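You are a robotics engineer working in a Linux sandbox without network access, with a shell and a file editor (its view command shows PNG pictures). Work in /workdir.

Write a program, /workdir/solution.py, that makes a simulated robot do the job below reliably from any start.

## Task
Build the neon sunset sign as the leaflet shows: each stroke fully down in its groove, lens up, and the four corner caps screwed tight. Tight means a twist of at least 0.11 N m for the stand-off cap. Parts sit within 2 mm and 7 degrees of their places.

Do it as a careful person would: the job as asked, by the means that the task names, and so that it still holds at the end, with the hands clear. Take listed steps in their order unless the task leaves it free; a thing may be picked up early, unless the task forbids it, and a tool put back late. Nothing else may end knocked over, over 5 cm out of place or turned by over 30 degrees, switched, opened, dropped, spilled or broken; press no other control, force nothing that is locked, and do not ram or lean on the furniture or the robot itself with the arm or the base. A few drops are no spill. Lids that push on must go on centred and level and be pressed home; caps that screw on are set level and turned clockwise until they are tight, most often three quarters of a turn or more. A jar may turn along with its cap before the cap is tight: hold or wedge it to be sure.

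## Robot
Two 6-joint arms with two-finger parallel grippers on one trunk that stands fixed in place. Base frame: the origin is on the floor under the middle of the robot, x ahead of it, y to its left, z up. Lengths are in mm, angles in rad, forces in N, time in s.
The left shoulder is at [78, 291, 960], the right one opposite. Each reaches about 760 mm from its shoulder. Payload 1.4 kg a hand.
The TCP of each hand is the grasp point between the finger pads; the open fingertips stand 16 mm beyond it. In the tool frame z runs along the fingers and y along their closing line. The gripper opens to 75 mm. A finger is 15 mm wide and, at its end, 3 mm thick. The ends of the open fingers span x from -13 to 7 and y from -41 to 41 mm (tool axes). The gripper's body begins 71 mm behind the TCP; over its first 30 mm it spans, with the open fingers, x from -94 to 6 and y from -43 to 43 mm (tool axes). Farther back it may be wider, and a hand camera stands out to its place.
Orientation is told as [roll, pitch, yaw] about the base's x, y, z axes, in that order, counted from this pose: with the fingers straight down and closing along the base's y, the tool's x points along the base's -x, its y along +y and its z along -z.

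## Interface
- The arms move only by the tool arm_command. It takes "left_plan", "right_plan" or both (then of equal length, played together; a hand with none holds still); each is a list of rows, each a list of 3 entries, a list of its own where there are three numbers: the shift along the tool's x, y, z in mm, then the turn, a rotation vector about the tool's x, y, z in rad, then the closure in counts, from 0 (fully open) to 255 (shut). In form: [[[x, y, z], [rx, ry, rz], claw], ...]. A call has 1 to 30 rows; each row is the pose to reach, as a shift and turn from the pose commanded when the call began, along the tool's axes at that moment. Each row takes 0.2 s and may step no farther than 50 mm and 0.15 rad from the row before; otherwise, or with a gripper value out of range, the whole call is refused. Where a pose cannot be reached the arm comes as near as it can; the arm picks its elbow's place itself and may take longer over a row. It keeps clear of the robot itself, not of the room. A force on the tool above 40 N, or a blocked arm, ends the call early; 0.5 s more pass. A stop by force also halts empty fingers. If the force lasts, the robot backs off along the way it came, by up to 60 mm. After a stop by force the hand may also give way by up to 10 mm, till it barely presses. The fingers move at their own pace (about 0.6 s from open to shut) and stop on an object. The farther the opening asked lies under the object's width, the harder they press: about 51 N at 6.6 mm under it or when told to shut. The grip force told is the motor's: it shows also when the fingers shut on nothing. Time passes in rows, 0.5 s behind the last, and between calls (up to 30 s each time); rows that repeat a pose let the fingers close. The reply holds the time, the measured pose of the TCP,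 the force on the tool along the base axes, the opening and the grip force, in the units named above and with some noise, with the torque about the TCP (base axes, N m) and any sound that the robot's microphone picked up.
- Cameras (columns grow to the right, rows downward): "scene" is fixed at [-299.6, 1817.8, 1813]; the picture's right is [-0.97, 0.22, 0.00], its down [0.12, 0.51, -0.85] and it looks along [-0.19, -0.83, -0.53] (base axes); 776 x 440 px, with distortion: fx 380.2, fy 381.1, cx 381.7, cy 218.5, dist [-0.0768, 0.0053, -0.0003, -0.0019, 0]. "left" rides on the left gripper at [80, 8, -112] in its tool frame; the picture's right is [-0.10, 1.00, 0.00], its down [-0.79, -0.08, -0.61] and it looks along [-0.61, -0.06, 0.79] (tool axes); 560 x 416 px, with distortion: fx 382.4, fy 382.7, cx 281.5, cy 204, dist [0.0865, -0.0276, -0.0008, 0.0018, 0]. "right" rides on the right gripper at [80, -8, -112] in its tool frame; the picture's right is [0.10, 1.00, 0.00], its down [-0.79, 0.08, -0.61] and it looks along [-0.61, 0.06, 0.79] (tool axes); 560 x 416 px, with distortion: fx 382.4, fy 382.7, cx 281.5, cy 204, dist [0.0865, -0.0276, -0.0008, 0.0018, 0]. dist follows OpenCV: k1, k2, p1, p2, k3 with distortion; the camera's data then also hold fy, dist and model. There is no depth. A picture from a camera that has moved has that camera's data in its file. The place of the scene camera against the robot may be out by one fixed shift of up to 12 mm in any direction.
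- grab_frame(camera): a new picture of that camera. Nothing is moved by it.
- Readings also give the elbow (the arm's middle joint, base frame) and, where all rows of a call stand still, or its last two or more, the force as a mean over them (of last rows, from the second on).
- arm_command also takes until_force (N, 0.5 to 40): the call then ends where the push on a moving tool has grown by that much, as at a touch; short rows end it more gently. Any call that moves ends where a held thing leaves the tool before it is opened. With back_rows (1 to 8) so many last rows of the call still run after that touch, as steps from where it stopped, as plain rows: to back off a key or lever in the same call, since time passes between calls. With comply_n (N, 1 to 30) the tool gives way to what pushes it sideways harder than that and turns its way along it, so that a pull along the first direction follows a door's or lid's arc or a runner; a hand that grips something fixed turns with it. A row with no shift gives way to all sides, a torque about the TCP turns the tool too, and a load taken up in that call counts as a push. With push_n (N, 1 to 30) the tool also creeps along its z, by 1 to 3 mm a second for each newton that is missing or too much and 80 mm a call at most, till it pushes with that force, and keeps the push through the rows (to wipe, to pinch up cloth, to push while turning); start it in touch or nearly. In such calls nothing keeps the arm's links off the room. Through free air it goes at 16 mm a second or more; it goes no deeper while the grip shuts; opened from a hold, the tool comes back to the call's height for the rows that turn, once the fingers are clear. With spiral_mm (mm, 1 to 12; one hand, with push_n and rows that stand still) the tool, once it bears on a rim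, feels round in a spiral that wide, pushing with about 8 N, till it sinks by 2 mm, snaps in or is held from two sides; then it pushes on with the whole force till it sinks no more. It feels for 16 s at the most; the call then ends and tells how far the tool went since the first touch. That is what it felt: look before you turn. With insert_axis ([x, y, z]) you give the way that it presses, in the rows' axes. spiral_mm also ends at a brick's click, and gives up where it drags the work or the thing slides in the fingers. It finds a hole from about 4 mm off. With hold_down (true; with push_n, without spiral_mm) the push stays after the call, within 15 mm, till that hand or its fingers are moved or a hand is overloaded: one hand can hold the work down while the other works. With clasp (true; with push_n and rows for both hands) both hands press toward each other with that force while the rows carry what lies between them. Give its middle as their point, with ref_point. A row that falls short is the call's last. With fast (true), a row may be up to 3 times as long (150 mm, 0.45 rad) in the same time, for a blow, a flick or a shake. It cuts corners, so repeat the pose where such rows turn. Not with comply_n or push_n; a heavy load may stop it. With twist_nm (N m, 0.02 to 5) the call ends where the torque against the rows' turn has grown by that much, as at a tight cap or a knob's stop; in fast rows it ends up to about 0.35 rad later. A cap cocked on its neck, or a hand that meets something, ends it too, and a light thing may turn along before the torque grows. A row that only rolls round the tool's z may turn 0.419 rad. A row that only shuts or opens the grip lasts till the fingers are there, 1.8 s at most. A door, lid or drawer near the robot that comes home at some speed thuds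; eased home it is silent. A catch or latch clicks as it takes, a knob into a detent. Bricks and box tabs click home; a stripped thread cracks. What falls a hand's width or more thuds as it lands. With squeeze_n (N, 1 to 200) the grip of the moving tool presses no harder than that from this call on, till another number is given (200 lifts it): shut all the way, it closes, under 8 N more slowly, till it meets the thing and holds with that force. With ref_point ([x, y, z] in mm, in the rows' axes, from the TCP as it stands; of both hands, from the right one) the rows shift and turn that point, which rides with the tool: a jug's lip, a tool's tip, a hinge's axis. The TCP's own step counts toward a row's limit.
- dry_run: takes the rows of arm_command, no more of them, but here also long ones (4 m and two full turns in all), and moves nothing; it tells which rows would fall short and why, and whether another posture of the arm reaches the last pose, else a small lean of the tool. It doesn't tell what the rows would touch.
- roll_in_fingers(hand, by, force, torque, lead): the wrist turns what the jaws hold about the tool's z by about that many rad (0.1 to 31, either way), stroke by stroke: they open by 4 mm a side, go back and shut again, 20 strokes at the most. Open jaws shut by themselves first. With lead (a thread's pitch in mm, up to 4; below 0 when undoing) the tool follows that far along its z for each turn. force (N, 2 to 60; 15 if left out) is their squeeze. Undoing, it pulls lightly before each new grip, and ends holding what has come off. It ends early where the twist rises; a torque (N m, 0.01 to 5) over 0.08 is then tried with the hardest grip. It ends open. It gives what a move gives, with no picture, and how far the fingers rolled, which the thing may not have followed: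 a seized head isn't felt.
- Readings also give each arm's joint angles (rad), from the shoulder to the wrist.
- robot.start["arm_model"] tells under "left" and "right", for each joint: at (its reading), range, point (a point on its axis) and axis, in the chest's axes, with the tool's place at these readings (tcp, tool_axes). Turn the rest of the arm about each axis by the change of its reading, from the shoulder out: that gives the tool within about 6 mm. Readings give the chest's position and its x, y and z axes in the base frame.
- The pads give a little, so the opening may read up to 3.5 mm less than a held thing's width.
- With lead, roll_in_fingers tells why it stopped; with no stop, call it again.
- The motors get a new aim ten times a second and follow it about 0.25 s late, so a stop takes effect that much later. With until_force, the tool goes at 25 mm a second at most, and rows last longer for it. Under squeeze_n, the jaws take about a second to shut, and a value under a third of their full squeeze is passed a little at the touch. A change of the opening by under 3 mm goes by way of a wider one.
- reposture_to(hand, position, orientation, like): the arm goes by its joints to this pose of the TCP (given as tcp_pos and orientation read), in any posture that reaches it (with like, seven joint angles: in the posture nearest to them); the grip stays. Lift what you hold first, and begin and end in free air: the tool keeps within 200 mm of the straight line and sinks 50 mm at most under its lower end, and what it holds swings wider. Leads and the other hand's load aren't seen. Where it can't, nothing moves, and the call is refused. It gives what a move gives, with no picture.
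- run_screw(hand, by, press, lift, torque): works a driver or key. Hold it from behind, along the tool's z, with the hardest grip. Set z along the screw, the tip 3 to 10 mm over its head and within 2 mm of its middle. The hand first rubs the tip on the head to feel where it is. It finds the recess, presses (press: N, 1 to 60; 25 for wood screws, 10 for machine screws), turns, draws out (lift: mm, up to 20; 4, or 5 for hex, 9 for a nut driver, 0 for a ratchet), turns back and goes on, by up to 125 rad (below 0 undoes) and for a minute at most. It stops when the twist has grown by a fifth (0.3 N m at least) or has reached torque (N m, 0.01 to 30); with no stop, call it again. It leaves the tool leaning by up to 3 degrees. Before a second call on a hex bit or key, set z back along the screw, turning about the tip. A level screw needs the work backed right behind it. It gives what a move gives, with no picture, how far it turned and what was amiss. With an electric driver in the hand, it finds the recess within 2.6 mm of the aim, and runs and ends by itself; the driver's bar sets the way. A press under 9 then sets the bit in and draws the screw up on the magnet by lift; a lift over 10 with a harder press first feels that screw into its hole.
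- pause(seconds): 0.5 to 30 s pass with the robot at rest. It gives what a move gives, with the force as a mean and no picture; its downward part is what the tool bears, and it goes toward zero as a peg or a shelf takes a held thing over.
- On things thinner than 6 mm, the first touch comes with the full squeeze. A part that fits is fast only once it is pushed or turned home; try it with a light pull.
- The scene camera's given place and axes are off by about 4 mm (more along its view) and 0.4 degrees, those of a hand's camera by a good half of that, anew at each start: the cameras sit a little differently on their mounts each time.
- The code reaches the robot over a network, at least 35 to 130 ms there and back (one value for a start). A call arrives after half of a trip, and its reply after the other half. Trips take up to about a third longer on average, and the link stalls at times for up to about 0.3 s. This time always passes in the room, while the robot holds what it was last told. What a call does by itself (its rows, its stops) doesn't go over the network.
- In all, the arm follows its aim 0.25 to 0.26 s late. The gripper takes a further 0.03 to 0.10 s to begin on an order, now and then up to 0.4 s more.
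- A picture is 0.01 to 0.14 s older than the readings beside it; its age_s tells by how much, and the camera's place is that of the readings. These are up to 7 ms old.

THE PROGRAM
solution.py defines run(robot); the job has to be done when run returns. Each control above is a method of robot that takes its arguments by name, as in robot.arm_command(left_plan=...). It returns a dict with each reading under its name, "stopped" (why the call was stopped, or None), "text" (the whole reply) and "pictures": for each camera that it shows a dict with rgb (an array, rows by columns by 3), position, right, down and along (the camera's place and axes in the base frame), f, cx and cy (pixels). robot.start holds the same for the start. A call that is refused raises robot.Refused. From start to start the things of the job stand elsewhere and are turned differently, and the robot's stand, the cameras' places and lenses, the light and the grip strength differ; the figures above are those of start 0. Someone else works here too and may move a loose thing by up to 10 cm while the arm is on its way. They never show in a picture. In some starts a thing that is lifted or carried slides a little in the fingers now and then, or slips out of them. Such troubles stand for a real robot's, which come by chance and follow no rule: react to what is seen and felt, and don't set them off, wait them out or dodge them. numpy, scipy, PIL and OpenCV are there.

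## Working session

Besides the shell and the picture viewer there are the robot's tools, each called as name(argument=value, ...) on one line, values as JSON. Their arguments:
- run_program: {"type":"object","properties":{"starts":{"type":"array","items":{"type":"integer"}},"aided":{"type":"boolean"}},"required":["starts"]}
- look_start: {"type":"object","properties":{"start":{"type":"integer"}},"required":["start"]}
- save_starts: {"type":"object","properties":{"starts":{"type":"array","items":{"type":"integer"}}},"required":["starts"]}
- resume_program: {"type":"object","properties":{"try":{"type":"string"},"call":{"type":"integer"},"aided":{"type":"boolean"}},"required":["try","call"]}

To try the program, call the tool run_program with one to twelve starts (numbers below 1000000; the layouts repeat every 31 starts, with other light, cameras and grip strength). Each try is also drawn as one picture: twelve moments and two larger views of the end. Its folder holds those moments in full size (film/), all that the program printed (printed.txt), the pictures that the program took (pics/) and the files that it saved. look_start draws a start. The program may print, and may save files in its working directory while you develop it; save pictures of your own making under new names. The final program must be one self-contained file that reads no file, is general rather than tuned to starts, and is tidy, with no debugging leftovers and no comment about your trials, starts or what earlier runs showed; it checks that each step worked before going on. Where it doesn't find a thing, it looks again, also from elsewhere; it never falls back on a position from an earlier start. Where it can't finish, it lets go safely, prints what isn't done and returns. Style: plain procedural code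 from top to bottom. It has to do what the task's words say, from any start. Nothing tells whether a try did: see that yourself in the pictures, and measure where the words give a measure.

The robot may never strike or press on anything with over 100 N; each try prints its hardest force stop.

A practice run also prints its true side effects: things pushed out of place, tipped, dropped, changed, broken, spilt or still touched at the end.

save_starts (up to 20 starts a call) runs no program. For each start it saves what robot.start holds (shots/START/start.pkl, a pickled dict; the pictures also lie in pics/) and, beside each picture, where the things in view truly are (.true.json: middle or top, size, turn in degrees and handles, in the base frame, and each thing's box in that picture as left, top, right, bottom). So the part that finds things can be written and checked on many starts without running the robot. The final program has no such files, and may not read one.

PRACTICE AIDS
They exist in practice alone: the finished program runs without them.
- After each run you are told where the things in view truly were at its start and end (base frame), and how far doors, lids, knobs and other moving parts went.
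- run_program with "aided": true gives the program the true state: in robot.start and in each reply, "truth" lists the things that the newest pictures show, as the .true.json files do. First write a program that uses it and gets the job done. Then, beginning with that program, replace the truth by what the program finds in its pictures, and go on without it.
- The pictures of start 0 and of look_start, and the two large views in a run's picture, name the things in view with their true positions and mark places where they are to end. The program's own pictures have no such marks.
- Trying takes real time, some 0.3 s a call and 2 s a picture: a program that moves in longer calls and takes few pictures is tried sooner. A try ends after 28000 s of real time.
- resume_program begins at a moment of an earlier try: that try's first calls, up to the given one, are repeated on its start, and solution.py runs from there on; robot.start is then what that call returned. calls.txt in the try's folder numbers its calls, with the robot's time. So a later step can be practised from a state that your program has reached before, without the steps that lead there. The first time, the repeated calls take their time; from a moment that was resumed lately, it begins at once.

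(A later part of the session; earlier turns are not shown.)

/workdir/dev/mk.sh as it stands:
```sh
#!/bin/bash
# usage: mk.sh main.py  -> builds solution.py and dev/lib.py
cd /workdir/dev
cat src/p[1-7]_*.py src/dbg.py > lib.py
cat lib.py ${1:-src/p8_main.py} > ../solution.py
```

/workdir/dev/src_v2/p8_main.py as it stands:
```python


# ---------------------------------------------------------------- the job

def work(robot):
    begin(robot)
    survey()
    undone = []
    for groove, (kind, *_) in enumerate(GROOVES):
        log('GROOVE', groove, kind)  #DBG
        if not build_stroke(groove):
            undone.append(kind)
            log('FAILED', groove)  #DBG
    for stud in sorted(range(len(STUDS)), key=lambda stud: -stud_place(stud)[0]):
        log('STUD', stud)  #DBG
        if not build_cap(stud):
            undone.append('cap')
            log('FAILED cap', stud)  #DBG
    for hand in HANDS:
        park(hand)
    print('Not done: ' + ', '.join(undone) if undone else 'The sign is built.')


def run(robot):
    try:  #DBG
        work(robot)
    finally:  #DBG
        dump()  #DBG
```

```bash
cd /workdir/dev; cat src/p7_c*.py src/p7_d*.py src/p7_e*.py src/p8*.py src/dbg.py
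```

```text
# ---------------------------------------------------------------- moving the board

EASY_RADIUS, NEAREST_STUD, STUD_OPENING = 503.0, 275.0, 24.0
STUD_POINTS = np.c_[STUDS, np.zeros(4)]


def hover(hand, goal, claw=None):
    """Brings the held thing, or else the TCP, over the board to goal(), and measures the board from there."""
    for attempt in range(3):
        WORLD['board'], held = levelled(WORLD['board'], BOARD_Z), ARM[hand]['held']
        if not held:
            park(OTHER[hand])
            travel(hand, within_reach(hand, goal()), claw)
        elif not carry(hand, goal()):
            return False
        view = look(hand)
        if held:
            see_grip(view)
        if see_board(view, goal()[:3, 3], held_pixels(view)) or attempt == 2:
            return True
        locate_board(hand)


def board_distance(A, B):
    """How far the studs lie apart, in the mean, between poses of the board."""
    return norm(STUD_POINTS @ np.swapaxes((A - B)[..., :3, :3], -1, -2) + (A - B)[..., None, :3, 3]).mean(-1)


def gap_to_board(boards, thing):
    """How far a thing lies outside of the board at these poses."""
    points = apply(thing['pose'], MESHES[thing['kind']][::2, ::5].reshape(-1, 3))
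    local = (points - boards[..., None, :3, 3]) @ boards[..., :3, :2]
    return (np.abs(local) - BOARD_HALF).max(-1).min(-1)


def board_goal():
    """The best place for the board: its studs in easy reach, and no loose thing shut in by it."""
    board, maps = levelled(WORLD['board'], BOARD_Z), height_maps()
    boards = np.array([board] + [flat_pose(board[0, 3] + x, board[1, 3] + y, BOARD_Z, yaw_of(board) + yaw)
                                 for x in range(-225, 76, 15) for y in range(-180, 181, 15)
                                 for yaw in np.radians(range(-48, 49, 8))])
    studs = STUD_POINTS @ np.swapaxes(boards[:, :3, :3], 1, 2) + boards[:, None, :3, 3]
    radii = np.minimum(*[norm((studs - SHOULDER[hand])[..., :2]) for hand in HANDS])
    costs = np.maximum(radii - EASY_RADIUS, 0).sum(1) / 10
    rim = box_points((*-BOARD_HALF - 20, 0), (*BOARD_HALF + 20, 1), 30)[::2]
    cells = np.rint(cells_of(rim @ np.swapaxes(boards[:, :3, :3], 1, 2) + boards[:, None, :3, 3]))
    fits = at_pixels(WORLD['table'] & (WORLD['fixtures'] <= TABLE_Z), cells).all(1) & (studs[..., 0].min(1) > NEAREST_STUD)
    costs[1:] += np.where(fits, 3 + board_distance(boards, board) / 60, np.inf)[1:]
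    for thing in WORLD['things']:
        close = gap_to_board(boards, thing) < 34
        if thing['askew']:
            continue
        if close[0] and not can_pick(thing, maps):
            costs += 25 * close
        else:
            costs[1:] += 0.6 * close[1:]
    return boards[costs.argmin()]


def dragged(board, stud, shift):
    """Where the board comes to lie when one of its studs is drawn by this shift."""
    for _ in range(8):
        lever = np.cross([0, 0, 1], board[:3, :3] @ STUD_POINTS[stud]) / norm(STUDS[stud])
        slide = np.linalg.solve(np.eye(3) + np.outer(lever, lever), shift / 8)
        board = flat_pose(*board[:3, 3] + slide, yaw_of(board) + lever @ slide / norm(STUDS[stud]))
    return board


def pull_board(goal):
    """Draws the board by a bare stud toward a pose; False if no pull would bring it nearer."""
    board, maps, table, pulls = levelled(WORLD['board'], BOARD_Z), height_maps(), GRASPS['cap'], []
    for stud in set(range(len(STUDS))) - WORLD['capped']:
        shift = apply(goal, STUD_POINTS[stud]) - apply(board, STUD_POINTS[stud])
        shift *= min(1, 75 / (norm(shift) + 1e-6))
        gain = board_distance(board, goal) - board_distance(dragged(board, stud, shift), goal)
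        holds = shifted(table['pose'], stud_place(stud) - [0, 0, 1.5])
        for hand in HANDS if gain > 4 else ():
            costs = table['cost'] + pose_costs(hand, holds, np.full(len(holds), STUD_OPENING), maps) + pose_costs(
                hand, shifted(holds, shift), np.full(len(holds), 8), (WORLD['fixtures'],) * 2)
            pulls.append((costs.min() - gain / 6, stud, hand, costs.argmin(), shift.tolist()))
    cost, stud, hand, grasp, shift = min(pulls, default=[np.inf] * 5)
    if not np.isfinite(cost):
        return False

    def hold():
        return shifted(table['pose'][grasp], stud_place(stud) - [0, 0, 1.5])

    log('PULL', stud, hand, np.array(shift), 'tilt', round(math.degrees(TILTS[grasp % len(TILTS)])))  #DBG
    hover(hand, lambda: raised(hold(), 24), claw_for(STUD_OPENING))
    if board_distance(levelled(WORLD['board'], BOARD_Z), board) > 15:
        return True
    settle(hand, hold(), 2.5, 1.8, 0.04, 4)
    lag = lag_of(hand)
    set_grip(hand, 0, squeeze_n=30)
    start = tool(hand)
    if 2 < ARM[hand]['width'] < 9:
        path = [shifted(start, share * np.array(shift)) for share in np.linspace(0, 1, 12)]
        drive(hand, [pushing(hand, T, apply(T, TIP), 4 * unit(np.array(shift)), lag) for T in path])
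    log('  pulled', ARM[hand]['width'], apply(tool(hand), TIP) - apply(start, TIP), WORLD['reply'][hand + '_force'])  #DBG
    WORLD['board'] = dragged(board, stud, (apply(tool(hand), TIP) - apply(start, TIP)) * [1, 1, 0])
    log('  foreseen', WORLD['board'][:2, 3], math.degrees(yaw_of(WORLD['board'])))  #DBG
    let_go(hand, STUD_OPENING - 6)
    locate_board(hand)
    return True


def arrange_board():
    """Moves the board where that is needed, having cleared its way; False if it stays where it is."""
    locate_board()
    start, goal = levelled(WORLD['board'], BOARD_Z), board_goal()
    log('ARRANGE', start[:2, 3], math.degrees(yaw_of(start)), goal[:2, 3], math.degrees(yaw_of(goal)))  #DBG
    if board_distance(start, goal) < 10:
        return False
    boards = np.array([blend(start, goal, share) for share in np.linspace(0, 1, 6)])
    way, stuck = np.max([board_footprint(T, 25) for T in boards], 0), []
    for _ in range(2 * len(WORLD['things'])):
        things = [thing for thing in WORLD['things'] if not any(thing is other for other in stuck)
                  and gap_to_board(boards, thing).min() < min(32, gap_to_board(start, thing) - 3)]
        if not things:
            break
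        if not move_away(things[0], way):
            stuck.append(things[0])
    for _ in range(10):
        if board_distance(levelled(WORLD['board'], BOARD_Z), goal) < 12 or not pull_board(goal):
            break
    return board_distance(levelled(WORLD['board'], BOARD_Z), start) > 8


def fetch(kind, finish):
    """Gets a thing into a hand that can bring it to its goal, at the cost finish(hand, maps); the hand, or None."""
    arranged = False
    for _ in range(14):
        fallen = known('fallen ray') if kind == 'ray' else []
        if fallen:
            if not (stand_up(fallen[0]) or rake(fallen[0]) or arrange_board()):
                return None
            continue
        if not known(kind):
            if not search(kind, WORLD['board'][:3, 3]):
                return None
            continue
        askew = [thing for thing in known(kind) if thing['askew']]
        maps = height_maps(without=askew)
        costs = {hand: finish(hand, maps) for hand in HANDS}
        awkward = min((costs[hand] + GRASPS[kind]['cost']).min() for hand in HANDS) > 7
        plan = plan_for(askew or known(kind), costs)
        log('PLAN', kind, plan and (plan['hand'], round(float(plan['cost']), 1), plan['thing']['pose'][:3, 3].round().tolist(), 'tilt', round(math.degrees(TILTS[plan['grasp'] % len(TILTS)])), 'skew', int(plan['skew']), plan['place'][:2, 3].tolist() if 'place' in plan else ''))  #DBG
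        if (plan is None or awkward and not askew) and not arranged:
            arranged = True
            if arrange_board():
                continue
        if plan is None:
            if not any(rake(thing) for thing in known(kind) if not can_pick(thing, maps)):
                return None
        elif pick(plan):
            if 'place' not in plan:
                return plan['hand']
            put_down(plan['hand'], plan['place'])
    return None


# ---------------------------------------------------------------- setting a stroke in

def feel_for_drop(hand, step, place_now, targets, level, tries):
    """Slides the held thing toward one target after the other until it sinks below a level; True if it did."""
    force, targets = 1.8, list(targets)
    for _ in range(tries):
        place = place_now()
        if place[2] < level or not targets:
            break
        way = targets[0] - place[:2]
        drive(hand, [step(place[:2] + share * way, share * force * unit(way)) for share in (0.3, 0.55, 0.75, 0.9, 1, 1)])
        left = (targets[0] - place_now()[:2]) @ unit(way)
        log('  slide', round(force, 1), way, place_now())  #DBG
        force = np.clip(force + np.clip(0.3 * left, -1.2, 1.3), 0.5, 6)
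        if left < 0.3 * norm(way):
            targets.pop(0)
    return place_now()[2] < level


def press_in(hand, seat, lead, tilt):
    """From above its groove, works a stroke's lead in and then lowers the rest; True if it went down."""
    held, mouth, end = ARM[hand]['held'], raised(seat @ lead['frame'], GROOVE_DEPTH), lead['frame'][:3, 3]
    N, along, wag = TUNE['N'], TUNE['along'], math.radians(TUNE['yaw'])

    def lead_place():
        return apply(inverse(mouth) @ held_pose(hand), end)

    def step(place, force, share=1.0, yaw=0.0):
        T = seat @ led_in(lead, place, share * tilt, yaw)
        at = T @ inverse(held['grip'])
        return pushing(hand, at, apply(T, end) if share else apply(at, TIP), mouth[:3, :3] @ force, lag)

    def note(tag):  #DBG
        log('  I', tag, lead_place(), np.degrees(turn_of(inverse(mouth) @ held_pose(hand) @ lead['frame'])))  #DBG

    lag = lag_of(hand)
    drive(hand, [step((*TOUCH_DOWN, height), (0, 0, 0)) for height in (7, 4.5, 3.3, 3)])
    note('near')  #DBG
    # The touch on the rim tells how far the stroke stands out of the fingers.
    lag = lag_of(hand)
    drive(hand, [step((*TOUCH_DOWN, 3 - 6 * share), (0, 0, -N * share ** 2)) for share in (0.3, 0.6, 0.85, 1, 1)])
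    note('touch')  #DBG
    if abs(lead_place()[2]) > 6:
        return False
    held['grip'] = held['grip'] @ pose((0, 0, -lead_place()[2]))
    see_grip(held['view'])
    note('ref')  #DBG
    if not feel_for_drop(hand, lambda place, force: step((*place, -3), (*force, -N)), lead_place,
                         [(-3, -3), (-4, 3.5), (-5.5, -4)], -1.1, 6):
        return False
    drive(hand, [step((-3 + 3.5 * share, 0, -4), (share * along, across, -N))
                 for share, across in ((0.3, 0), (0.7, 1.5), (1, 0), (1, -1.5), (1, 0), (1, 1.5), (1, 0))])
    note('along')  #DBG
    shares = (0.86, 0.73, 0.62, 0.52, 0.43, 0.36, 0.3, 0.25, 0.2, 0.16, 0.12, 0.08, 0.05, 0.02, 0.01, 0.01)
    drive(hand, [step((0.5, 0, -GROOVE_DEPTH), (along, 1.5 * math.cos(turn), -N - 1.5 * (1 - share)), share, wag * math.sin(turn))
                 for share, turn in zip(shares, np.arange(1, 17) * math.pi / 2)])
    note('level')  #DBG
    for _ in range(2):
        drive(hand, [step((0, 0, -GROOVE_DEPTH), (size * math.cos(turn), size * math.sin(turn), -TUNE['final']), 0, size / 3.5 * wag * math.sin(1.5 * turn))
                     for size, turn in zip(TUNE['wiggle'] * np.array([0.7, 1, 1, 1, 1, 1, 1, 0.7, 0.3, 0]), np.arange(10) * math.pi / 3)])
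        note('final')  #DBG
        if lead_place()[2] < -2.6:
            return holding(hand)
    return False


def seat_offset(view, groove):
    """How far a stroke appears from its seat at the most; None where the view doesn't tell."""
    kind, seat = GROOVES[groove][0], seat_of(groove)
    if not see_board(view, (WORLD['board'] @ seat)[:3, 3], silhouette(view, kind, WORLD['board'] @ seat, 7)):
        return None
    T, line = WORLD['board'] @ seat, MESHES[kind][:, 5]
    fit = fit_thing(view, kind, T, np.diag(1 / np.square([5, 5, 0.02, 0.001, 0.001, 0.2])), (8, 5, 3, 2), sunk=True)
    offset = norm(apply(fit['pose'], line) - apply(T, line)).max() if fit and fit['share'] > 0.3 else np.inf
    log('  offset', groove, offset, fit and (fit['hits'], round(float(fit['share']), 2)), true_near(T[:3, 3]))  #DBG
    return offset


def is_seated(hand, groove):
    """Looks from up to four sides whether a stroke is down in its groove."""
    offsets = []
    for _, view in zip(range(4), close_views(hand, WORLD['board'] @ seat_of(groove), (90, -90))):
        offset = seat_offset(view, groove)
        offsets += [] if offset is None else [offset]
        if offsets and (offsets[0] < 1.4 or len(offsets) > 1 and max(offsets) < 2.0):
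            return True
        if len(offsets) == 3 or len(offsets) == 2 and min(offsets) > 2.5:
            break
    return not offsets or np.median(offsets) < 2.0


def try_groove(hand, groove):
    """Tries the best ways into a groove with the held stroke; True if it is down."""
    held, ways = ARM[hand]['held'], seat_ways(groove)
    costs = way_costs(hand, groove, inverse(held['grip'])[None], GRASPS[held['kind']]['width'][[held['grasp']]],
                      height_maps())[:, 0]
    for _ in range(3):
        seat, lead, tilt, _ = ways[np.argmin(costs)]
        log('WAY', groove, lead['degrees'], round(math.degrees(tilt)), costs.min(), 'elbow', ARM[hand]['joints'][2])  #DBG
        costs[np.argmin(costs)] += 1.2
        if not hover(hand, lambda: WORLD['board'] @ seat @ led_in(lead, (*TOUCH_DOWN, 12), tilt)):
            return False
        if press_in(hand, WORLD['board'] @ seat, lead, tilt):
            return True
        log('NOT DOWN')  #DBG
        unload(hand)
    return False


def give_back(hand, finish):
    """Sets aside a held thing that wouldn't go in, to be taken afresh and in another way."""
    held, maps = ARM[hand]['held'], height_maps()
    blame(held, hand, held['grasp'])
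    set_aside(hand, {other: finish(other, maps) + GRASPS[held['kind']]['cost'] + held['troubles'][other] for other in HANDS})


def note_unseated(groove):
    """Finds a stroke that lies on the board about its groove."""
    log('NOT SEATED', groove)  #DBG
    kind, seat = GROOVES[groove][0], WORLD['board'] @ seat_of(groove)
    WORLD['filled'].discard(groove)
    if not any(take_in(view, kind) for view in views_of(seat[:3, 3], 220)):
        WORLD['things'].append(new_thing(kind, raised(seat, 3), askew=True))


def build_stroke(groove):
    def finish(hand, maps):
        return groove_costs(hand, groove, maps)

    for _ in range(5):
        hand = fetch(GROOVES[groove][0], finish)
        if hand is None:
            return False
        if try_groove(hand, groove):
            let_go(hand, RELEASE_ROOM)
            if is_seated(hand, groove):
                WORLD['filled'].add(groove)
                return True
            note_unseated(groove)
        elif holding(hand):
            give_back(hand, finish)
    return False


# ---------------------------------------------------------------- screwing a cap on

CAP_OPENING = 2 * CAP_RADIUS + 8
TIGHT_TWIST = 0.17


def press_on(hand, stud, heading):
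    """Brings the held cap down over a stud; True if the stud went into it."""
    held = ARM[hand]['held']

    def goal(place):
        return flat_pose(*stud_place(stud) + place, heading - heading_of(inverse(held['grip'])))

    def cap_place():
        return held_pose(hand)[:3, 3] - stud_place(stud)

    def step(place, force):
        return pushing(hand, goal(place) @ inverse(held['grip']), stud_place(stud) + place, force, lag)

    star = [(0, 0)] + [radius * np.array([math.cos(2.6 * k), math.sin(2.6 * k)]) for k, radius in enumerate((2.5,) * 5 + (4,) * 5)]
    for _ in range(3):
        if not hover(hand, lambda: goal((0, 0, STUD_HEIGHT + 12))):
            return False
        lag = lag_of(hand)
        drive(hand, [step((0, 0, STUD_HEIGHT + height), (0, 0, 0)) for height in (7, 4.5, 3.3, 3)])
        log('  C near', cap_place())  #DBG
        lag = lag_of(hand)
        drive(hand, [step((0, 0, STUD_HEIGHT + 3 - 6 * share), (0, 0, -2 * share ** 2)) for share in (0.3, 0.6, 0.85, 1, 1)])
        log('  C touch', cap_place())  #DBG
        if feel_for_drop(hand, lambda place, force: step((*place, STUD_HEIGHT - 3), (*force, -2)), cap_place,
                         star, STUD_HEIGHT - 2.6, 13):
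            x, y, _ = cap_place()
            drive(hand, [step((x, y, 3), (*force, -3)) for force in ((1.5, 0), (0, 1.5), (-1.5, 0), (0, -1.5), (0, 0))])
            log('  C final', cap_place())  #DBG
            if 1.5 < cap_place()[2] < STUD_HEIGHT - 3 and norm(cap_place()[:2]) < 6:
                return holding(hand)
        log('NOT ON')  #DBG
        unload(hand)
    return False


def cap_pixels(view, stud):
    return silhouette(view, 'cap', pose(stud_place(stud) + [0, 0, 3]), 6)


def tighten(hand, stud):
    """Turns a cap, stroke by stroke, until two strokes running have met the twist of a tight one."""
    way = turning_way(hand, stud, height_maps())
    if way is None:
        return False
    first, last = way['middle'] + way['sweep'] / 2, way['middle'] - way['sweep'] / 2
    log('TURNING', stud, hand, np.degrees([way['tilt'], way['sweep']]))  #DBG

    def hold(heading):
        return hold_at(stud_place(stud) + [0, 0, 3], heading, way['tilt'])

    def heading():
        return way['middle'] + wrap(heading_of(tool(hand)) - way['middle'])

    def arc_to(end, step):
        return [hold(angle) for angle in np.linspace(heading(), end, math.ceil(abs(end - heading()) / step) + 2)[1:]]

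    total, stops, misses, unseen = 0.0, 0, 0, 0.0
    hover(hand, lambda: raised(hold(first), 25), claw_for(CAP_OPENING + 4))
    while stops < 2 and total < 12 * math.pi and misses < 4:
        if unseen > 7:
            view, unseen = look(hand), 0
            see_board(view, stud_place(stud), cap_pixels(view, stud))
            log('  cap', true_near(stud_place(stud)), true_board())  #DBG
        anchor(hand)
        settle(hand, hold(first), 2.5, 3.5, 0.1, 2)
        set_grip(hand, 0, squeeze_n=35)
        start, gripped = heading(), ARM[hand]['width'] > 2 * CAP_RADIUS - 5
        ran = gripped and drive(hand, arc_to(last, 0.13), twist_nm=TIGHT_TWIST)
        angle, gripped = start - heading(), ARM[hand]['width'] > 2 * CAP_RADIUS - 5
        log('TURN', ran, math.degrees(angle), math.degrees(total), miss_of(hand, hold(heading()))[0], ARM[hand]['width'], WORLD['reply'][hand + '_grasp_force'])  #DBG
        total, unseen = total + max(angle, 0.2), unseen + angle
        stops = 0 if ran or not gripped else stops + 1 if angle < 0.6 else 1
        set_grip(hand, CAP_OPENING)
        if not gripped:
            misses += 1
            rise(hand, 25)
            hover(hand, lambda: raised(hold(first), 25))
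        elif stops < 2:
            drive(hand, arc_to(first, 0.28), fast=True)
    rise(hand, 38)
    return stops == 2


def cap_height(hand, stud):
    """How high a cap's foot stands over the board; None if no cap is seen on the stud."""
    def views():
        yield look(hand)
        yield from close_views(hand, pose(stud_place(stud)), range(0, 360, 60))

    for _, view in zip(range(4), views()):
        seen = see_board(view, stud_place(stud), cap_pixels(view, stud))
        fit = fit_thing(view, 'cap', pose(stud_place(stud) + [0, 0, 2.5]),
                        np.diag(1 / np.square([0.03, 0.03, 10, 0.001, 0.001, 0.001])), (8, 5, 3, 2))
        log('  cap height', seen, fit and (round(fit['pose'][2, 3] - stud_place(stud)[2], 1), round(fit['share'], 2)), true_near(stud_place(stud)))  #DBG
        if seen and fit and fit['share'] > 0.45:
            return fit['pose'][2, 3] - stud_place(stud)[2]
    return None


def build_cap(stud):
    def finish(hand, maps):
        return stud_costs(hand, stud, maps)

    for _ in range(4):
        hand = fetch('cap', finish)
        if hand is None:
            return False
        way = turning_way(hand, stud, height_maps())
        if not (way and press_on(hand, stud, way['middle'])):
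            if holding(hand):
                give_back(hand, finish)
            continue
        let_go(hand, RELEASE_ROOM + 3)
        if cap_height(hand, stud) is None and any(take_in(view, 'cap') for view in views_of(stud_place(stud), 240)):
            continue
        for _ in range(3):
            tight, height = tighten(hand, stud), cap_height(hand, stud)
            if tight and (height is None or height < 1.6):
                break
        WORLD['capped'].add(stud)
        return tight
    return False


# ---------------------------------------------------------------- the job

def rake_in_far_things():
    for _ in range(6):
        maps = height_maps()
        if not any(rake(thing) for thing in WORLD['things']
                   if gap_to_board(WORLD['board'], thing) > 34 and not can_pick(thing, maps)):
            return


def work(robot):
    begin(robot)
    survey()
    rake_in_far_things()
    undone = []
    for groove, (kind, *_) in enumerate(GROOVES):
        log('GROOVE', groove, kind)  #DBG
        if not build_stroke(groove):
            undone.append(kind)
            log('FAILED', groove)  #DBG
    arrange_board()
    for stud in sorted(range(len(STUDS)), key=lambda stud: -stud_place(stud)[0]):
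        log('STUD', stud)  #DBG
        if not build_cap(stud):
            undone.append('cap')
            log('FAILED cap', stud)  #DBG
    for hand in HANDS:
        park(hand)
    print('Not done: ' + ', '.join(undone) if undone else 'The sign is built.')


def run(robot):
    try:  #DBG
        work(robot)
    finally:  #DBG
        dump()  #DBG

import pickle, time, copy  #DBG
VIEWS = []  #DBG
TRACE = []  #DBG
def log(*a):  #DBG
    line = ' '.join(str(x) for x in ['[%.0f c%d v%d]' % (WORLD.get('time', 0), WORLD.get('calls', 0), len(VIEWS) - 1)] + [np.round(x, 2).tolist() if isinstance(x, (np.ndarray, float, np.floating)) else x for x in a])  #DBG
    open('log.txt', 'a').write(line + '\n')  #DBG
def trace(tag, reply, plans):  #DBG
    TRACE.append((tag, {k: v for k, v in reply.items() if k not in ('pictures', 'truth')}, {h: ARM[h]['aim'].copy() for h in HANDS}))  #DBG
    WORLD['calls'] = WORLD.get('calls', 0) + 1  #DBG
    extra = [l for l in reply['text'].split('\n') if l and not l.startswith(('left_', 'right_', 'chest', 't:')) and 'joints allow' not in l]  #DBG
    if extra: log('TEXT', *extra)  #DBG
def snapshot():  #DBG
    return copy.deepcopy(dict(arm={h: dict(ARM[h], held=ARM[h]['held'] and dict(ARM[h]['held'], view=None)) for h in HANDS}, world={k: v for k, v in WORLD.items() if k not in ('robot', 'table', 'unseen', 'fixtures', 'misses', 'reply', 'truth', 'views')}))  #DBG
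def keep_view(view, picture):  #DBG
    WORLD['calls'] = WORLD.get('calls', 0) + 1  #DBG
    view['n'] = len(VIEWS)  #DBG
    s = snapshot()  #DBG
    for h in HANDS: s['arm'][h]['sights'] = [0] * len(s['arm'][h]['sights'])  #DBG
    VIEWS.append(dict(hand=view['hand'], joints=view['joints'], width=view['width'], picture={k: v for k, v in picture.items() if k != 'rgb'}, state=s, truth=WORLD.get('truth')))  #DBG
def dump():  #DBG
    pickle.dump(dict(views=VIEWS, trace=TRACE, arm={h: dict(ARM[h], held=None) for h in HANDS}, world={k: v for k, v in WORLD.items() if k not in ('robot', 'views')}), open('dump.pkl', 'wb'))  #DBG
def off_seat(T, groove, board=None):  #DBG
    d = inverse((WORLD['board'] if board is None else board) @ seat_of(groove)) @ T  #DBG
    if d[0, 0] < 0: d = pose(turn=(0, 0, math.pi)) @ d  #DBG
    return np.r_[d[:3, 3], np.degrees(turn_of(d))]  #DBG
def true_near(place):  #DBG
    things = [t for t in WORLD.get('truth') or [] if 'board' not in t['name']]  #DBG
    t = min(things, key=lambda t: norm(np.array(t['centre']) - place), default=None)  #DBG
    return t and (t['name'], t['centre'], t.get('yaw'), t.get('tilt'), t.get('foot_top_z'))  #DBG
def true_board():  #DBG
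    return [(t['centre'][:2], t['yaw']) for t in WORLD.get('truth') or [] if 'board' in t['name']]  #DBG
TUNE = dict(N=2.5, along=4.0, yaw=1.8, final=7.0, wiggle=3.5)  #DBG
```

```bash
cd /workdir/dev; cat ld.py; echo ------; cat fake.py; echo ------; cat t23.py; echo -----; cat ins.py; cat sheet.py
```

```text
import lib,glob,pickle,cv2,numpy as np,json,re,copy
from lib import *
from sheet import sheet
np.set_printoptions(linewidth=200,suppress=True)
lib.log=lambda *a: print(*[np.round(x, 2).tolist() if isinstance(x, (np.ndarray, float, np.floating)) else x for x in a])
def load(run):
    d=glob.glob(f'/workdir/runs/{run}')[0]
    D=pickle.load(open(d+'/dump.pkl','rb'))
    D['files']=[f for f in sorted(glob.glob(d+'/pics/*.png'),key=lambda f:int(f.split('/')[-1].split('_')[0])) if '/000_' not in f]
    ARM.clear(); ARM.update(copy.deepcopy(D['arm'])); WORLD.clear(); WORLD.update(copy.deepcopy(D['world'])); D['dir']=d
    return D
def getview(D,i,final=False):
    v=D['views'][i]; pic=dict(v['picture']); pic['rgb']=cv2.imread(D['files'][i])[...,::-1]
    if not final:
        s=copy.deepcopy(v['state']); ARM.update(s['arm']); WORLD.update(s['world'])
    w=make_view(v['hand'],pic,v['joints'],v['width']); w['n']=i
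    return w
def bgr(view): return view['rgb'][...,::-1].copy()
def crop(view,c,r,z,gamma=1.0):
    M=np.array([[z,0,-z*(c[0]-r[0])],[0,z,-z*(c[1]-r[1])]],float)
    im=cv2.warpAffine(bgr(view),M,(int(2*r[0]*z),int(2*r[1]*z)),flags=cv2.INTER_CUBIC)
    im=(255*(im/255.)**gamma).astype(np.uint8)
    return im,lambda p:(np.asarray(p)-np.array(c)+r)*z
def dots(im,P,col=(0,255,255),r=1):
    for p in np.reshape(P,(-1,2)):
        if abs(p).max()<5000: cv2.circle(im,(int(p[0]*8),int(p[1]*8)),int(r*8),col,-1,cv2.LINE_AA,3)
def draw(im,v,kind,T,f=lambda p:p,col=(0,255,255),r=1,sunk=False):
    rel=inverse(v['camera'])@T; p,d,a,b=(SUNK_CREASES if sunk else CREASES)[kind].transpose(1,0,2); s=inverse(rel)[:3,3]-p
    dots(im,f(to_pixels(v,apply(rel,p[((a*s).sum(1)>0)!=((b*s).sum(1)>0)]))),col,r)
KN={'neon sun':'sun','neon ray':'ray','neon hull':'hull','neon mainsail':'mainsail','neon jib':'jib','long neon wave':'long wave','short neon wave':'short wave','neon gull':'gull','stand-off cap':'cap'}
def truth(s):
    th={}
    for c in ['scene','left','right']:
        for t in json.load(open(f'/workdir/shots/{int(s)%31}/pics/000_{c}.true.json'))['things']: th[(t['name'],tuple(t['centre']))]=t
    return list(th.values())
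def show(D,idx,cols=4,scale=0.85,zoom=None):
    ims=[]
    for i in idx:
        im=cv2.imread(D['files'][i])
        if zoom: im=cv2.resize(im[max(0,150-zoom*3//4):150+zoom*3//4,280-zoom:280+zoom],None,fx=280/zoom,fy=280/zoom,interpolation=cv2.INTER_CUBIC)
        cv2.putText(im,'v%d'%i,(5,im.shape[0]-8),0,0.7,(0,255,255),2); ims.append(im)
    sheet(ims,cols,scale=scale)
------
# kinematic stand-in for the robot, to catch slips in the code before a real try
from ld import *
import sys,runpy
class Fake:
    class Refused(Exception): pass
    def __init__(s,n):
        s.start=pickle.load(open(f'../shots/{n}/start.pkl','rb')); s.r=dict(s.start); s.T={}
        for h in HANDS:
            T=pose(s.r[h+'_tcp_pos']); T[:3,:3]=Rotation.from_euler('xyz',s.r[h+'_orientation']).as_matrix()@FINGERS_DOWN; s.T[h]=T
    def arm_command(s,**k):
        for h in HANDS:
            if h+'_plan' in k:
                p=k[h+'_plan']; prev=np.eye(4)
                for r in p:
                    T=pose(r[0],r[1]); d=inverse(prev)@T; assert norm(d[:3,3])<=50 and norm(turn_of(d))<=.15; prev=T
                s.T[h]=s.T[h]@T; s.r[h+'_tcp_pos']=s.T[h][:3,3].tolist(); s.r[h+'_orientation']=Rotation.from_matrix(s.T[h][:3,:3]@FINGERS_DOWN).as_euler('xyz').tolist(); s.r[h+'_width']=75*(1-p[-1][2]/255)
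        s.r['t']+=.2*len(p)+.5; s.r['text']=''; s.r['stopped']=None; return s.r
    def grab_frame(s,camera): return {'pictures':{camera:s.start['pictures'][camera]}}
if __name__=='__main__':
    R=Fake(19); begin(R)
    for h in HANDS:
        park(h); print([round(float(ease(h,polar_pose(h,*p))),2) for p in SURVEY])
        for p in SURVEY: travel(h,polar_pose(h,*p),SHUT); look(h)
    print(R.r['t'],{k:len(g['cost']) for k,g in GRASPS.items()},[len(p) for p in hand_points('left',20)])
    T=truth(24); b=[t for t in T if 'board' in t['name']][0]; WORLD['board']=flat_pose(*b['centre'][:2],770,math.radians(b['yaw']))
    WORLD['things']=[{'kind':KN[t['name']],'pose':flat_pose(*t['centre'][:2],740,math.radians(t['yaw']))} for t in T if t['name'] in KN]
    import time; t0=time.time()
    for g,(kind,*_) in enumerate(GROOVES):
        print(g,kind,[(lambda p:p and round(float(p['cost']),1))(direct_plan(t,seats_for(g),2)) for t in WORLD['things'] if t['kind']==kind]); WORLD['filled'].add(g)
    print(time.time()-t0)
------
from ld import *
import sys,time
def setup(s,err=None):
    for h in HANDS: ARM[h]={'errors':np.zeros(len(ERROR_SPREAD)),'sights':[]}
    T=truth(s); b=[t for t in T if 'board' in t['name']][0]
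    WORLD.clear(); WORLD.update(filled=set(),capped=set(),board=flat_pose(*b['centre'][:2],770,math.radians(b['yaw'])))
    WORLD['things']=[{'kind':KN[t['name']],'pose':flat_pose(*t['centre'][:2],740,math.radians(t['yaw'])),'troubles':{},'moves':0} for t in T if t['name'] in KN]
    fx=PLATE.copy()
    for t in T:
        if t['name'] not in KN and 'board' not in t['name']:
            m=np.zeros(MAP_SHAPE,np.uint8); P=flat_pose(*t['centre'][:2],0,math.radians(t['yaw']))
            fill_hull(m,cells_of(apply(P,np.c_[np.sign(STUDS)*np.array(t['size'][:2])/2,np.zeros(4)])))
            if t['name']=='leaflet':
                behind=MAP_CELL*(np.arange(MAP_SHAPE[1])-m.argmax(1)[:,None]); fx=np.maximum(fx,m*(740+np.minimum(20+2*behind,265)))
            else: fx=np.maximum(fx,m*t['foot_top_z'][1])
    WORLD['fixtures']=np.float32(fx)
    front=min([t['pose'][0,3] for t in WORLD['things']]+[b['centre'][0]-120])-35
    WORLD['table']=np.uint8((MAP_POINTS[...,0]>max(front,195))&(MAP_POINTS[...,0]<front+700)&(abs(MAP_POINTS[...,1])<600)); WORLD['unseen']=0*WORLD['table']
def sim(s):
    setup(s); out=[]; t0=time.time()
    for g in range(20):
        kind=GROOVES[g][0] if g<16 else 'cap'; txt=''
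        for k in range(4):
            things=[t for t in WORLD['things'] if t['kind']==kind]
            if not things: txt+='?'; break
            maps=height_maps()
            finish={h:(groove_costs(h,g,maps) if g<16 else stud_costs(h,g-16,maps)) for h in HANDS}
            if not any(np.isfinite(f[0]).any() for f in finish.values()): txt+='GOAL'; break
            p=plan_for(things,finish)
            if not p:
                t=things[0]; txt+='NONE(%s %d)'%(kind,min(norm((apply(t['pose'],MESHES[kind][:,5])-SHOULDER[h])[:,:2]).min() for h in HANDS)); WORLD['things'].remove(t) if len(things)==1 else None; break
            if p['skew']: txt+='k%d'%p['skew']
            if 'place' in p: p['thing']['pose']=p['place']; p['thing']['moves']+=1; txt+='s'
            else:
                txt+='%.0f'%p['cost']; WORLD['things']=[t for t in WORLD['things'] if t is not p['thing']]
                if g>=16: txt+='/%.0f'%math.degrees(turning_way(p['hand'],g-16,maps)['sweep'])
                break
        (WORLD['filled'].add(g) if g<16 else WORLD['capped'].add(g-16)); out.append(txt)
    print(s,' '.join(out),'%.0fs'%(time.time()-t0),flush=True)
if __name__=='__main__':
    for s in sys.argv[1:]: sim(int(s))
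-----
import sys,re,glob,ast,collections
from lib import GROOVES
runs=sorted(glob.glob('/workdir/runs/%s_start*'%sys.argv[1]))
only=sys.argv[2] if len(sys.argv)>2 else 'stat'
stat=collections.defaultdict(lambda:[0,0,0])
for r in runs:
    cur=None;out=[]
    for l in open(r+'/log.txt'):
        m=re.match(r'\[(\d+) c(\d+) v(-?\d+)\] (.*)',l); t,c,v,x=m.groups(); x=x.strip()
        if x.startswith('WAY'):
            p=x.split(); cur=dict(s=r.split('start')[1],t=t,g=int(p[1]),lead=p[2],tilt=p[3],elbow=p[6],I=[],res='?',off=[],board=None,grip=None,v=None); out.append(cur)
        elif cur is None: continue
        elif x.startswith('I '): cur['I'].append(ast.literal_eval(x[2:])); cur['v']=v
        elif x.startswith('board') and not cur['I']: cur['board']=x.split()[-2:]
        elif x.startswith('grip') and not cur['I']: cur['grip']=x.split()[-2:]
        elif x.startswith('NOT DOWN'): cur['res']='NOTDOWN'; cur=None
        elif x.startswith('offset'):
            cur['off'].append(x.split()[2]); cur['true']=re.findall(r'\[([\d.]+), ([\d.]+)\]\)$',x); cur['res']='ok'
        elif x.startswith('NOT SEATED'): cur['res']='NOTSEATED'; cur=None
        elif x.startswith(('GROOVE','STUD')): cur=None
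    for o in out:
        k=GROOVES[o['g']][0]; stat[(k,o['lead'])][['ok','NOTDOWN','NOTSEATED'].index(o['res']) if o['res']!='?' else 1]+=1
        tr=o.get('true') and o['true'][0]
        bad=tr and (float(tr[1])>781.5)
        if only=='all' or only=='bad' and (o['res']!='ok' or bad) or only==k:
            print(o['s'],'t'+o['t'],'v%s'%o['v'],k[:6],o['lead'],o['tilt'],'e'+o['elbow'],o['res'],tr or '',','.join(o['off']),'b',*(o['board'] or []),'g',*(o['grip'] or []),'|',' '.join('%.0f,%.0f,%.1f'%tuple(i[:3]) for j,i in enumerate(o['I']) if j and i!=o['I'][j-1]))
if only=='stat':
    for k in sorted(stat): print(k,stat[k])
import cv2,numpy as np,sys
def sheet(ims,cols,out='/tmp/a.png',scale=1.0):
    ims=[cv2.resize(i,None,fx=scale,fy=scale,interpolation=cv2.INTER_AREA if scale<1 else cv2.INTER_CUBIC) for i in ims]
    H=max(i.shape[0] for i in ims); W=max(i.shape[1] for i in ims)
    ims=[cv2.copyMakeBorder(i,0,H-i.shape[0],0,W-i.shape[1],0) for i in ims]
    while len(ims)%cols: ims.append(ims[0]*0)
    cv2.imwrite(out,np.vstack([np.hstack(ims[i:i+cols]) for i in range(0,len(ims),cols)]))
if __name__=='__main__':
    cols=int(sys.argv[1]); sc=float(sys.argv[2])
    ims=[]
    for f in sys.argv[3:]:
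        i=cv2.imread(f).copy(); cv2.putText(i,f.split('/')[-1][:-4],(5,i.shape[0]-8),0,0.6,(0,255,255),2); ims.append(i)
    sheet(ims,cols,scale=sc)
```

```bash
cd /workdir/dev; cat > undef.py <<'EOF'
"""Crude check for undefined and unused global names in a file."""
import ast, builtins, sys, symtable
src = open(sys.argv[1]).read()
top = symtable.symtable(src, 'f', 'exec')
defined = {s.get_name() for s in top.get_symbols() if s.is_assigned() or s.is_imported() or s.is_namespace()}
used = set()
def walk(t):
    for s in t.get_symbols():
        if s.is_referenced() and (s.is_global() or t is top):
            used.add(s.get_name())
            if s.get_name() not in defined and not hasattr(builtins, s.get_name()):
                print('UNDEFINED', s.get_name(), 'in', t.get_name())
        if t is not top and t.get_type() == 'function' and s.is_local() and not s.is_referenced() and not s.get_name().startswith(('_', '.')) and not any(s.get_name() in [x.get_name() for x in c.get_symbols()] for c in t.get_children()):
            print('unused local', s.get_name(), 'in', t.get_name())
    for c in t.get_children(): walk(c)
walk(top)
print('unused globals', sorted(defined - used))
EOF
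./mk.sh; python3 undef.py ../solution.py; cat x_ins2.py | head -60
```

```text
unused local angles in cap_mesh
unused local width in finger_points
unused local side in finger_points
unused local z in finger_points
unused local thick in finger_points
unused local normals in edge_jacobian
unused local base in edge_jacobian
unused local k in genexpr
unused local a in hue_table
unused local b in hue_table
unused local outward in stroke_creases
unused local corner in stroke_creases
unused local face in stroke_creases
unused local information in fit_thing
unused local view in fallen_fit
unused local T in fallen_fit
unused local stiffness in fallen_fit
unused local line in flat_guesses
unused local count in patches
unused local place in lambda
unused local height in rise
unused local start in settle
unused local spacing in box_points
unused local thick in sections
unused local back in travel
unused local lift in travel
unused local yaws in free_places
unused local kind in plan_for
unused local maps in plan_for
unused local kind in known
unused local thing in forget
unused local wanted in take_in
unused local goal in put_down
unused local lag in put_down
unused local kind in any_grasp
unused local grasps in set_aside
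unused local maps in move_away
unused local maps in stand_up
unused local outward in raking_ways
unused local lag in rake
unused local lag in pull_board
unused local finish in fetch
unused local step in feel_for_drop
unused local along in press_in
unused local wag in press_in
unused local finish in give_back
unused local maps in give_back
unused local x in press_on
unused local y in press_on
unused local plans in trace
unused globals ['SUNK_PROFILE', '_', 'camera_mount', 'grasp_table', 'lead_of', 'map_coordinates', 'off_seat', 'run', 'stroke_creases', 'time']
LEVEL=[2,2,0.03,0.001,0.001,0.05]
LEAD_TILT = math.radians(9)
LEAD_WAYS = {'sun': (50, 90, 130), 'ray': (0, 180), 'hull': (240, 296), 'mainsail': (225, 330), 'jib': (208,),
             'long wave': (-15, 165), 'short wave': (-15, 165), 'gull': (270,)}
def lead_frame(kind, degrees):
    line, angle = MESHES[kind][:, 5, :2], math.radians(degrees)
    return flat_pose(*line[np.argmax(line @ [math.cos(angle), math.sin(angle)])], 0, angle)
LEADS = {kind: [lead_frame(kind, degrees) for degrees in ways] for kind, ways in LEAD_WAYS.items()}
def unload(hand):
    drive(hand,[blend(aim(hand),tool(hand),0.6),tool(hand),tool(hand)])
def insert(hand, held, groove, way, press):
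    kind=held['kind']
    def goal(along, across, height, tilt=LEAD_TILT, lead=None):
        lead=F if lead is None else lead
        return seats_for(groove)[way] @ lead @ pose((along, across, GROOVE_DEPTH+height), (0, tilt, 0)) @ inverse(held['grip'] @ lead)
    def where():
        d=inverse(seats_for(groove)[way] @ F) @ tool(hand) @ held['grip'] @ F
        return np.r_[d[:3,3], np.degrees(turn_of(d))].round(1)
    WORLD['board'] = levelled(WORLD['board'], BOARD_Z)
    tip=apply(inverse(held['grip']),TIP); maps=height_maps(); pts=hand_points(hand,ARM[hand]['width'])
    def cost(lead):
        T=goal(-2,0,1,lead=lead); e=ease(hand,T)
        return norm(lead[:2,3]-tip[:2])/40+(0.03/(e+0.02) if e>0 else 10)+(clearance(maps,T,pts)<0)*5
    F=min(LEADS[kind],key=cost)
    seat=seats_for(groove)[way]
    log('LEAD',kind,math.degrees(yaw_of(F)),cost(F),'lever',norm(F[:2,3]-tip[:2]),'radius',norm((seat[:3,3]-SHOULDER[hand])[:2]),'d vs radial',math.degrees(wrap(yaw_of(seat@F)-math.atan2(*(seat[:3,3]-SHOULDER[hand])[1::-1]))))
    travel(hand, within_reach(hand, goal(-2.5,0,12)))
    view = look(hand)
    see_grip(view, held, LEVEL)
    see_board(view, held)
    for attempt in range(2):
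        start=aim(hand); end=corrected(hand,goal(-2.5,0,2),1.0)
        drive(hand,[blend(start,end,.6),end,end]); log('I above',where())
        shift,twist=miss_of(hand,goal(-2.5,0,2),apply(held['grip']@F,[0,0,0]))
        bias=(apply(aim(hand)@held['grip'],F[:3,3])-apply(tool(hand)@held['grip'],F[:3,3])+0.8*shift)*[1,1,0]
        tw=turn_of(aim(hand)@inverse(tool(hand)))+0.8*twist
        def cmd(*a):
            T=goal(*a); return shifted(turned(T,tw,apply(T@held['grip'],F[:3,3])),bias)
        drive(hand,[cmd(-2.5,0,z) for z in (-5,-8,-press,-press)]); w=where(); log('I press',w)
        bias=bias+0.6*((seat@F)[:3,:3]@[-2.5-w[0],-w[1],0])
        drive(hand,[cmd(a,c,-press) for a,c in [(-2.5,2),(-2.5,4),(-2.5,2),(-2.5,0),(-2.5,-2),(-2.5,-4),(-2.5,-2),(-2,0)]]); log('I across',where())
        drive(hand,[cmd(a,c,-press) for a,c in [(-1,2.5),(0,3),(1,0),(2,-3),(3,-3),(4,0),(4,3),(4,0)]]); log('I along',where())
        view=look(hand); log('I truth',true_near(seat[:3,3]))
        drive(hand,[cmd(4-s,c,-press-1.5*s,LEAD_TILT*(1-s)) for s,c in zip(np.linspace(.125,1,8),(-2,-2,0,2,2,0,-2,0))]); log('I level',where())
        drive(hand,[cmd(a,c,-press-2,0) for a,c in [(1,3),(-2,0),(1,-3),(3,0),(0,0)]]); w=where(); log('I wiggle',w)
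        view=look(hand); log('I truth',true_near(seat[:3,3]))
        if w[2]<2.8 or attempt: break
        drive(hand,[raised(tool(hand),8),goal(-2.5,0,12)]); see_grip(look(hand),held,[2,2,1,.02,.02,.05])
    unload(hand)
    set_grip(hand, ARM[hand]['width'] + RELEASE_ROOM)
    ARM[hand]['held'] = None
    drive(hand, [raised(aim(hand), 12), raised(aim(hand), 40)])
    view = look(hand)
    log('RESULT', groove, true_near(seat[:3,3]))
    WORLD['filled'].add(groove)
def strokes():
    n=0
    for groove, (kind, *_) in enumerate(GROOVES):
        if groove in (3,4,11): continue
        plans = [(direct_plan(t, seats_for(groove), 2), t) for t in WORLD['things'] if t['kind'] == kind]
```

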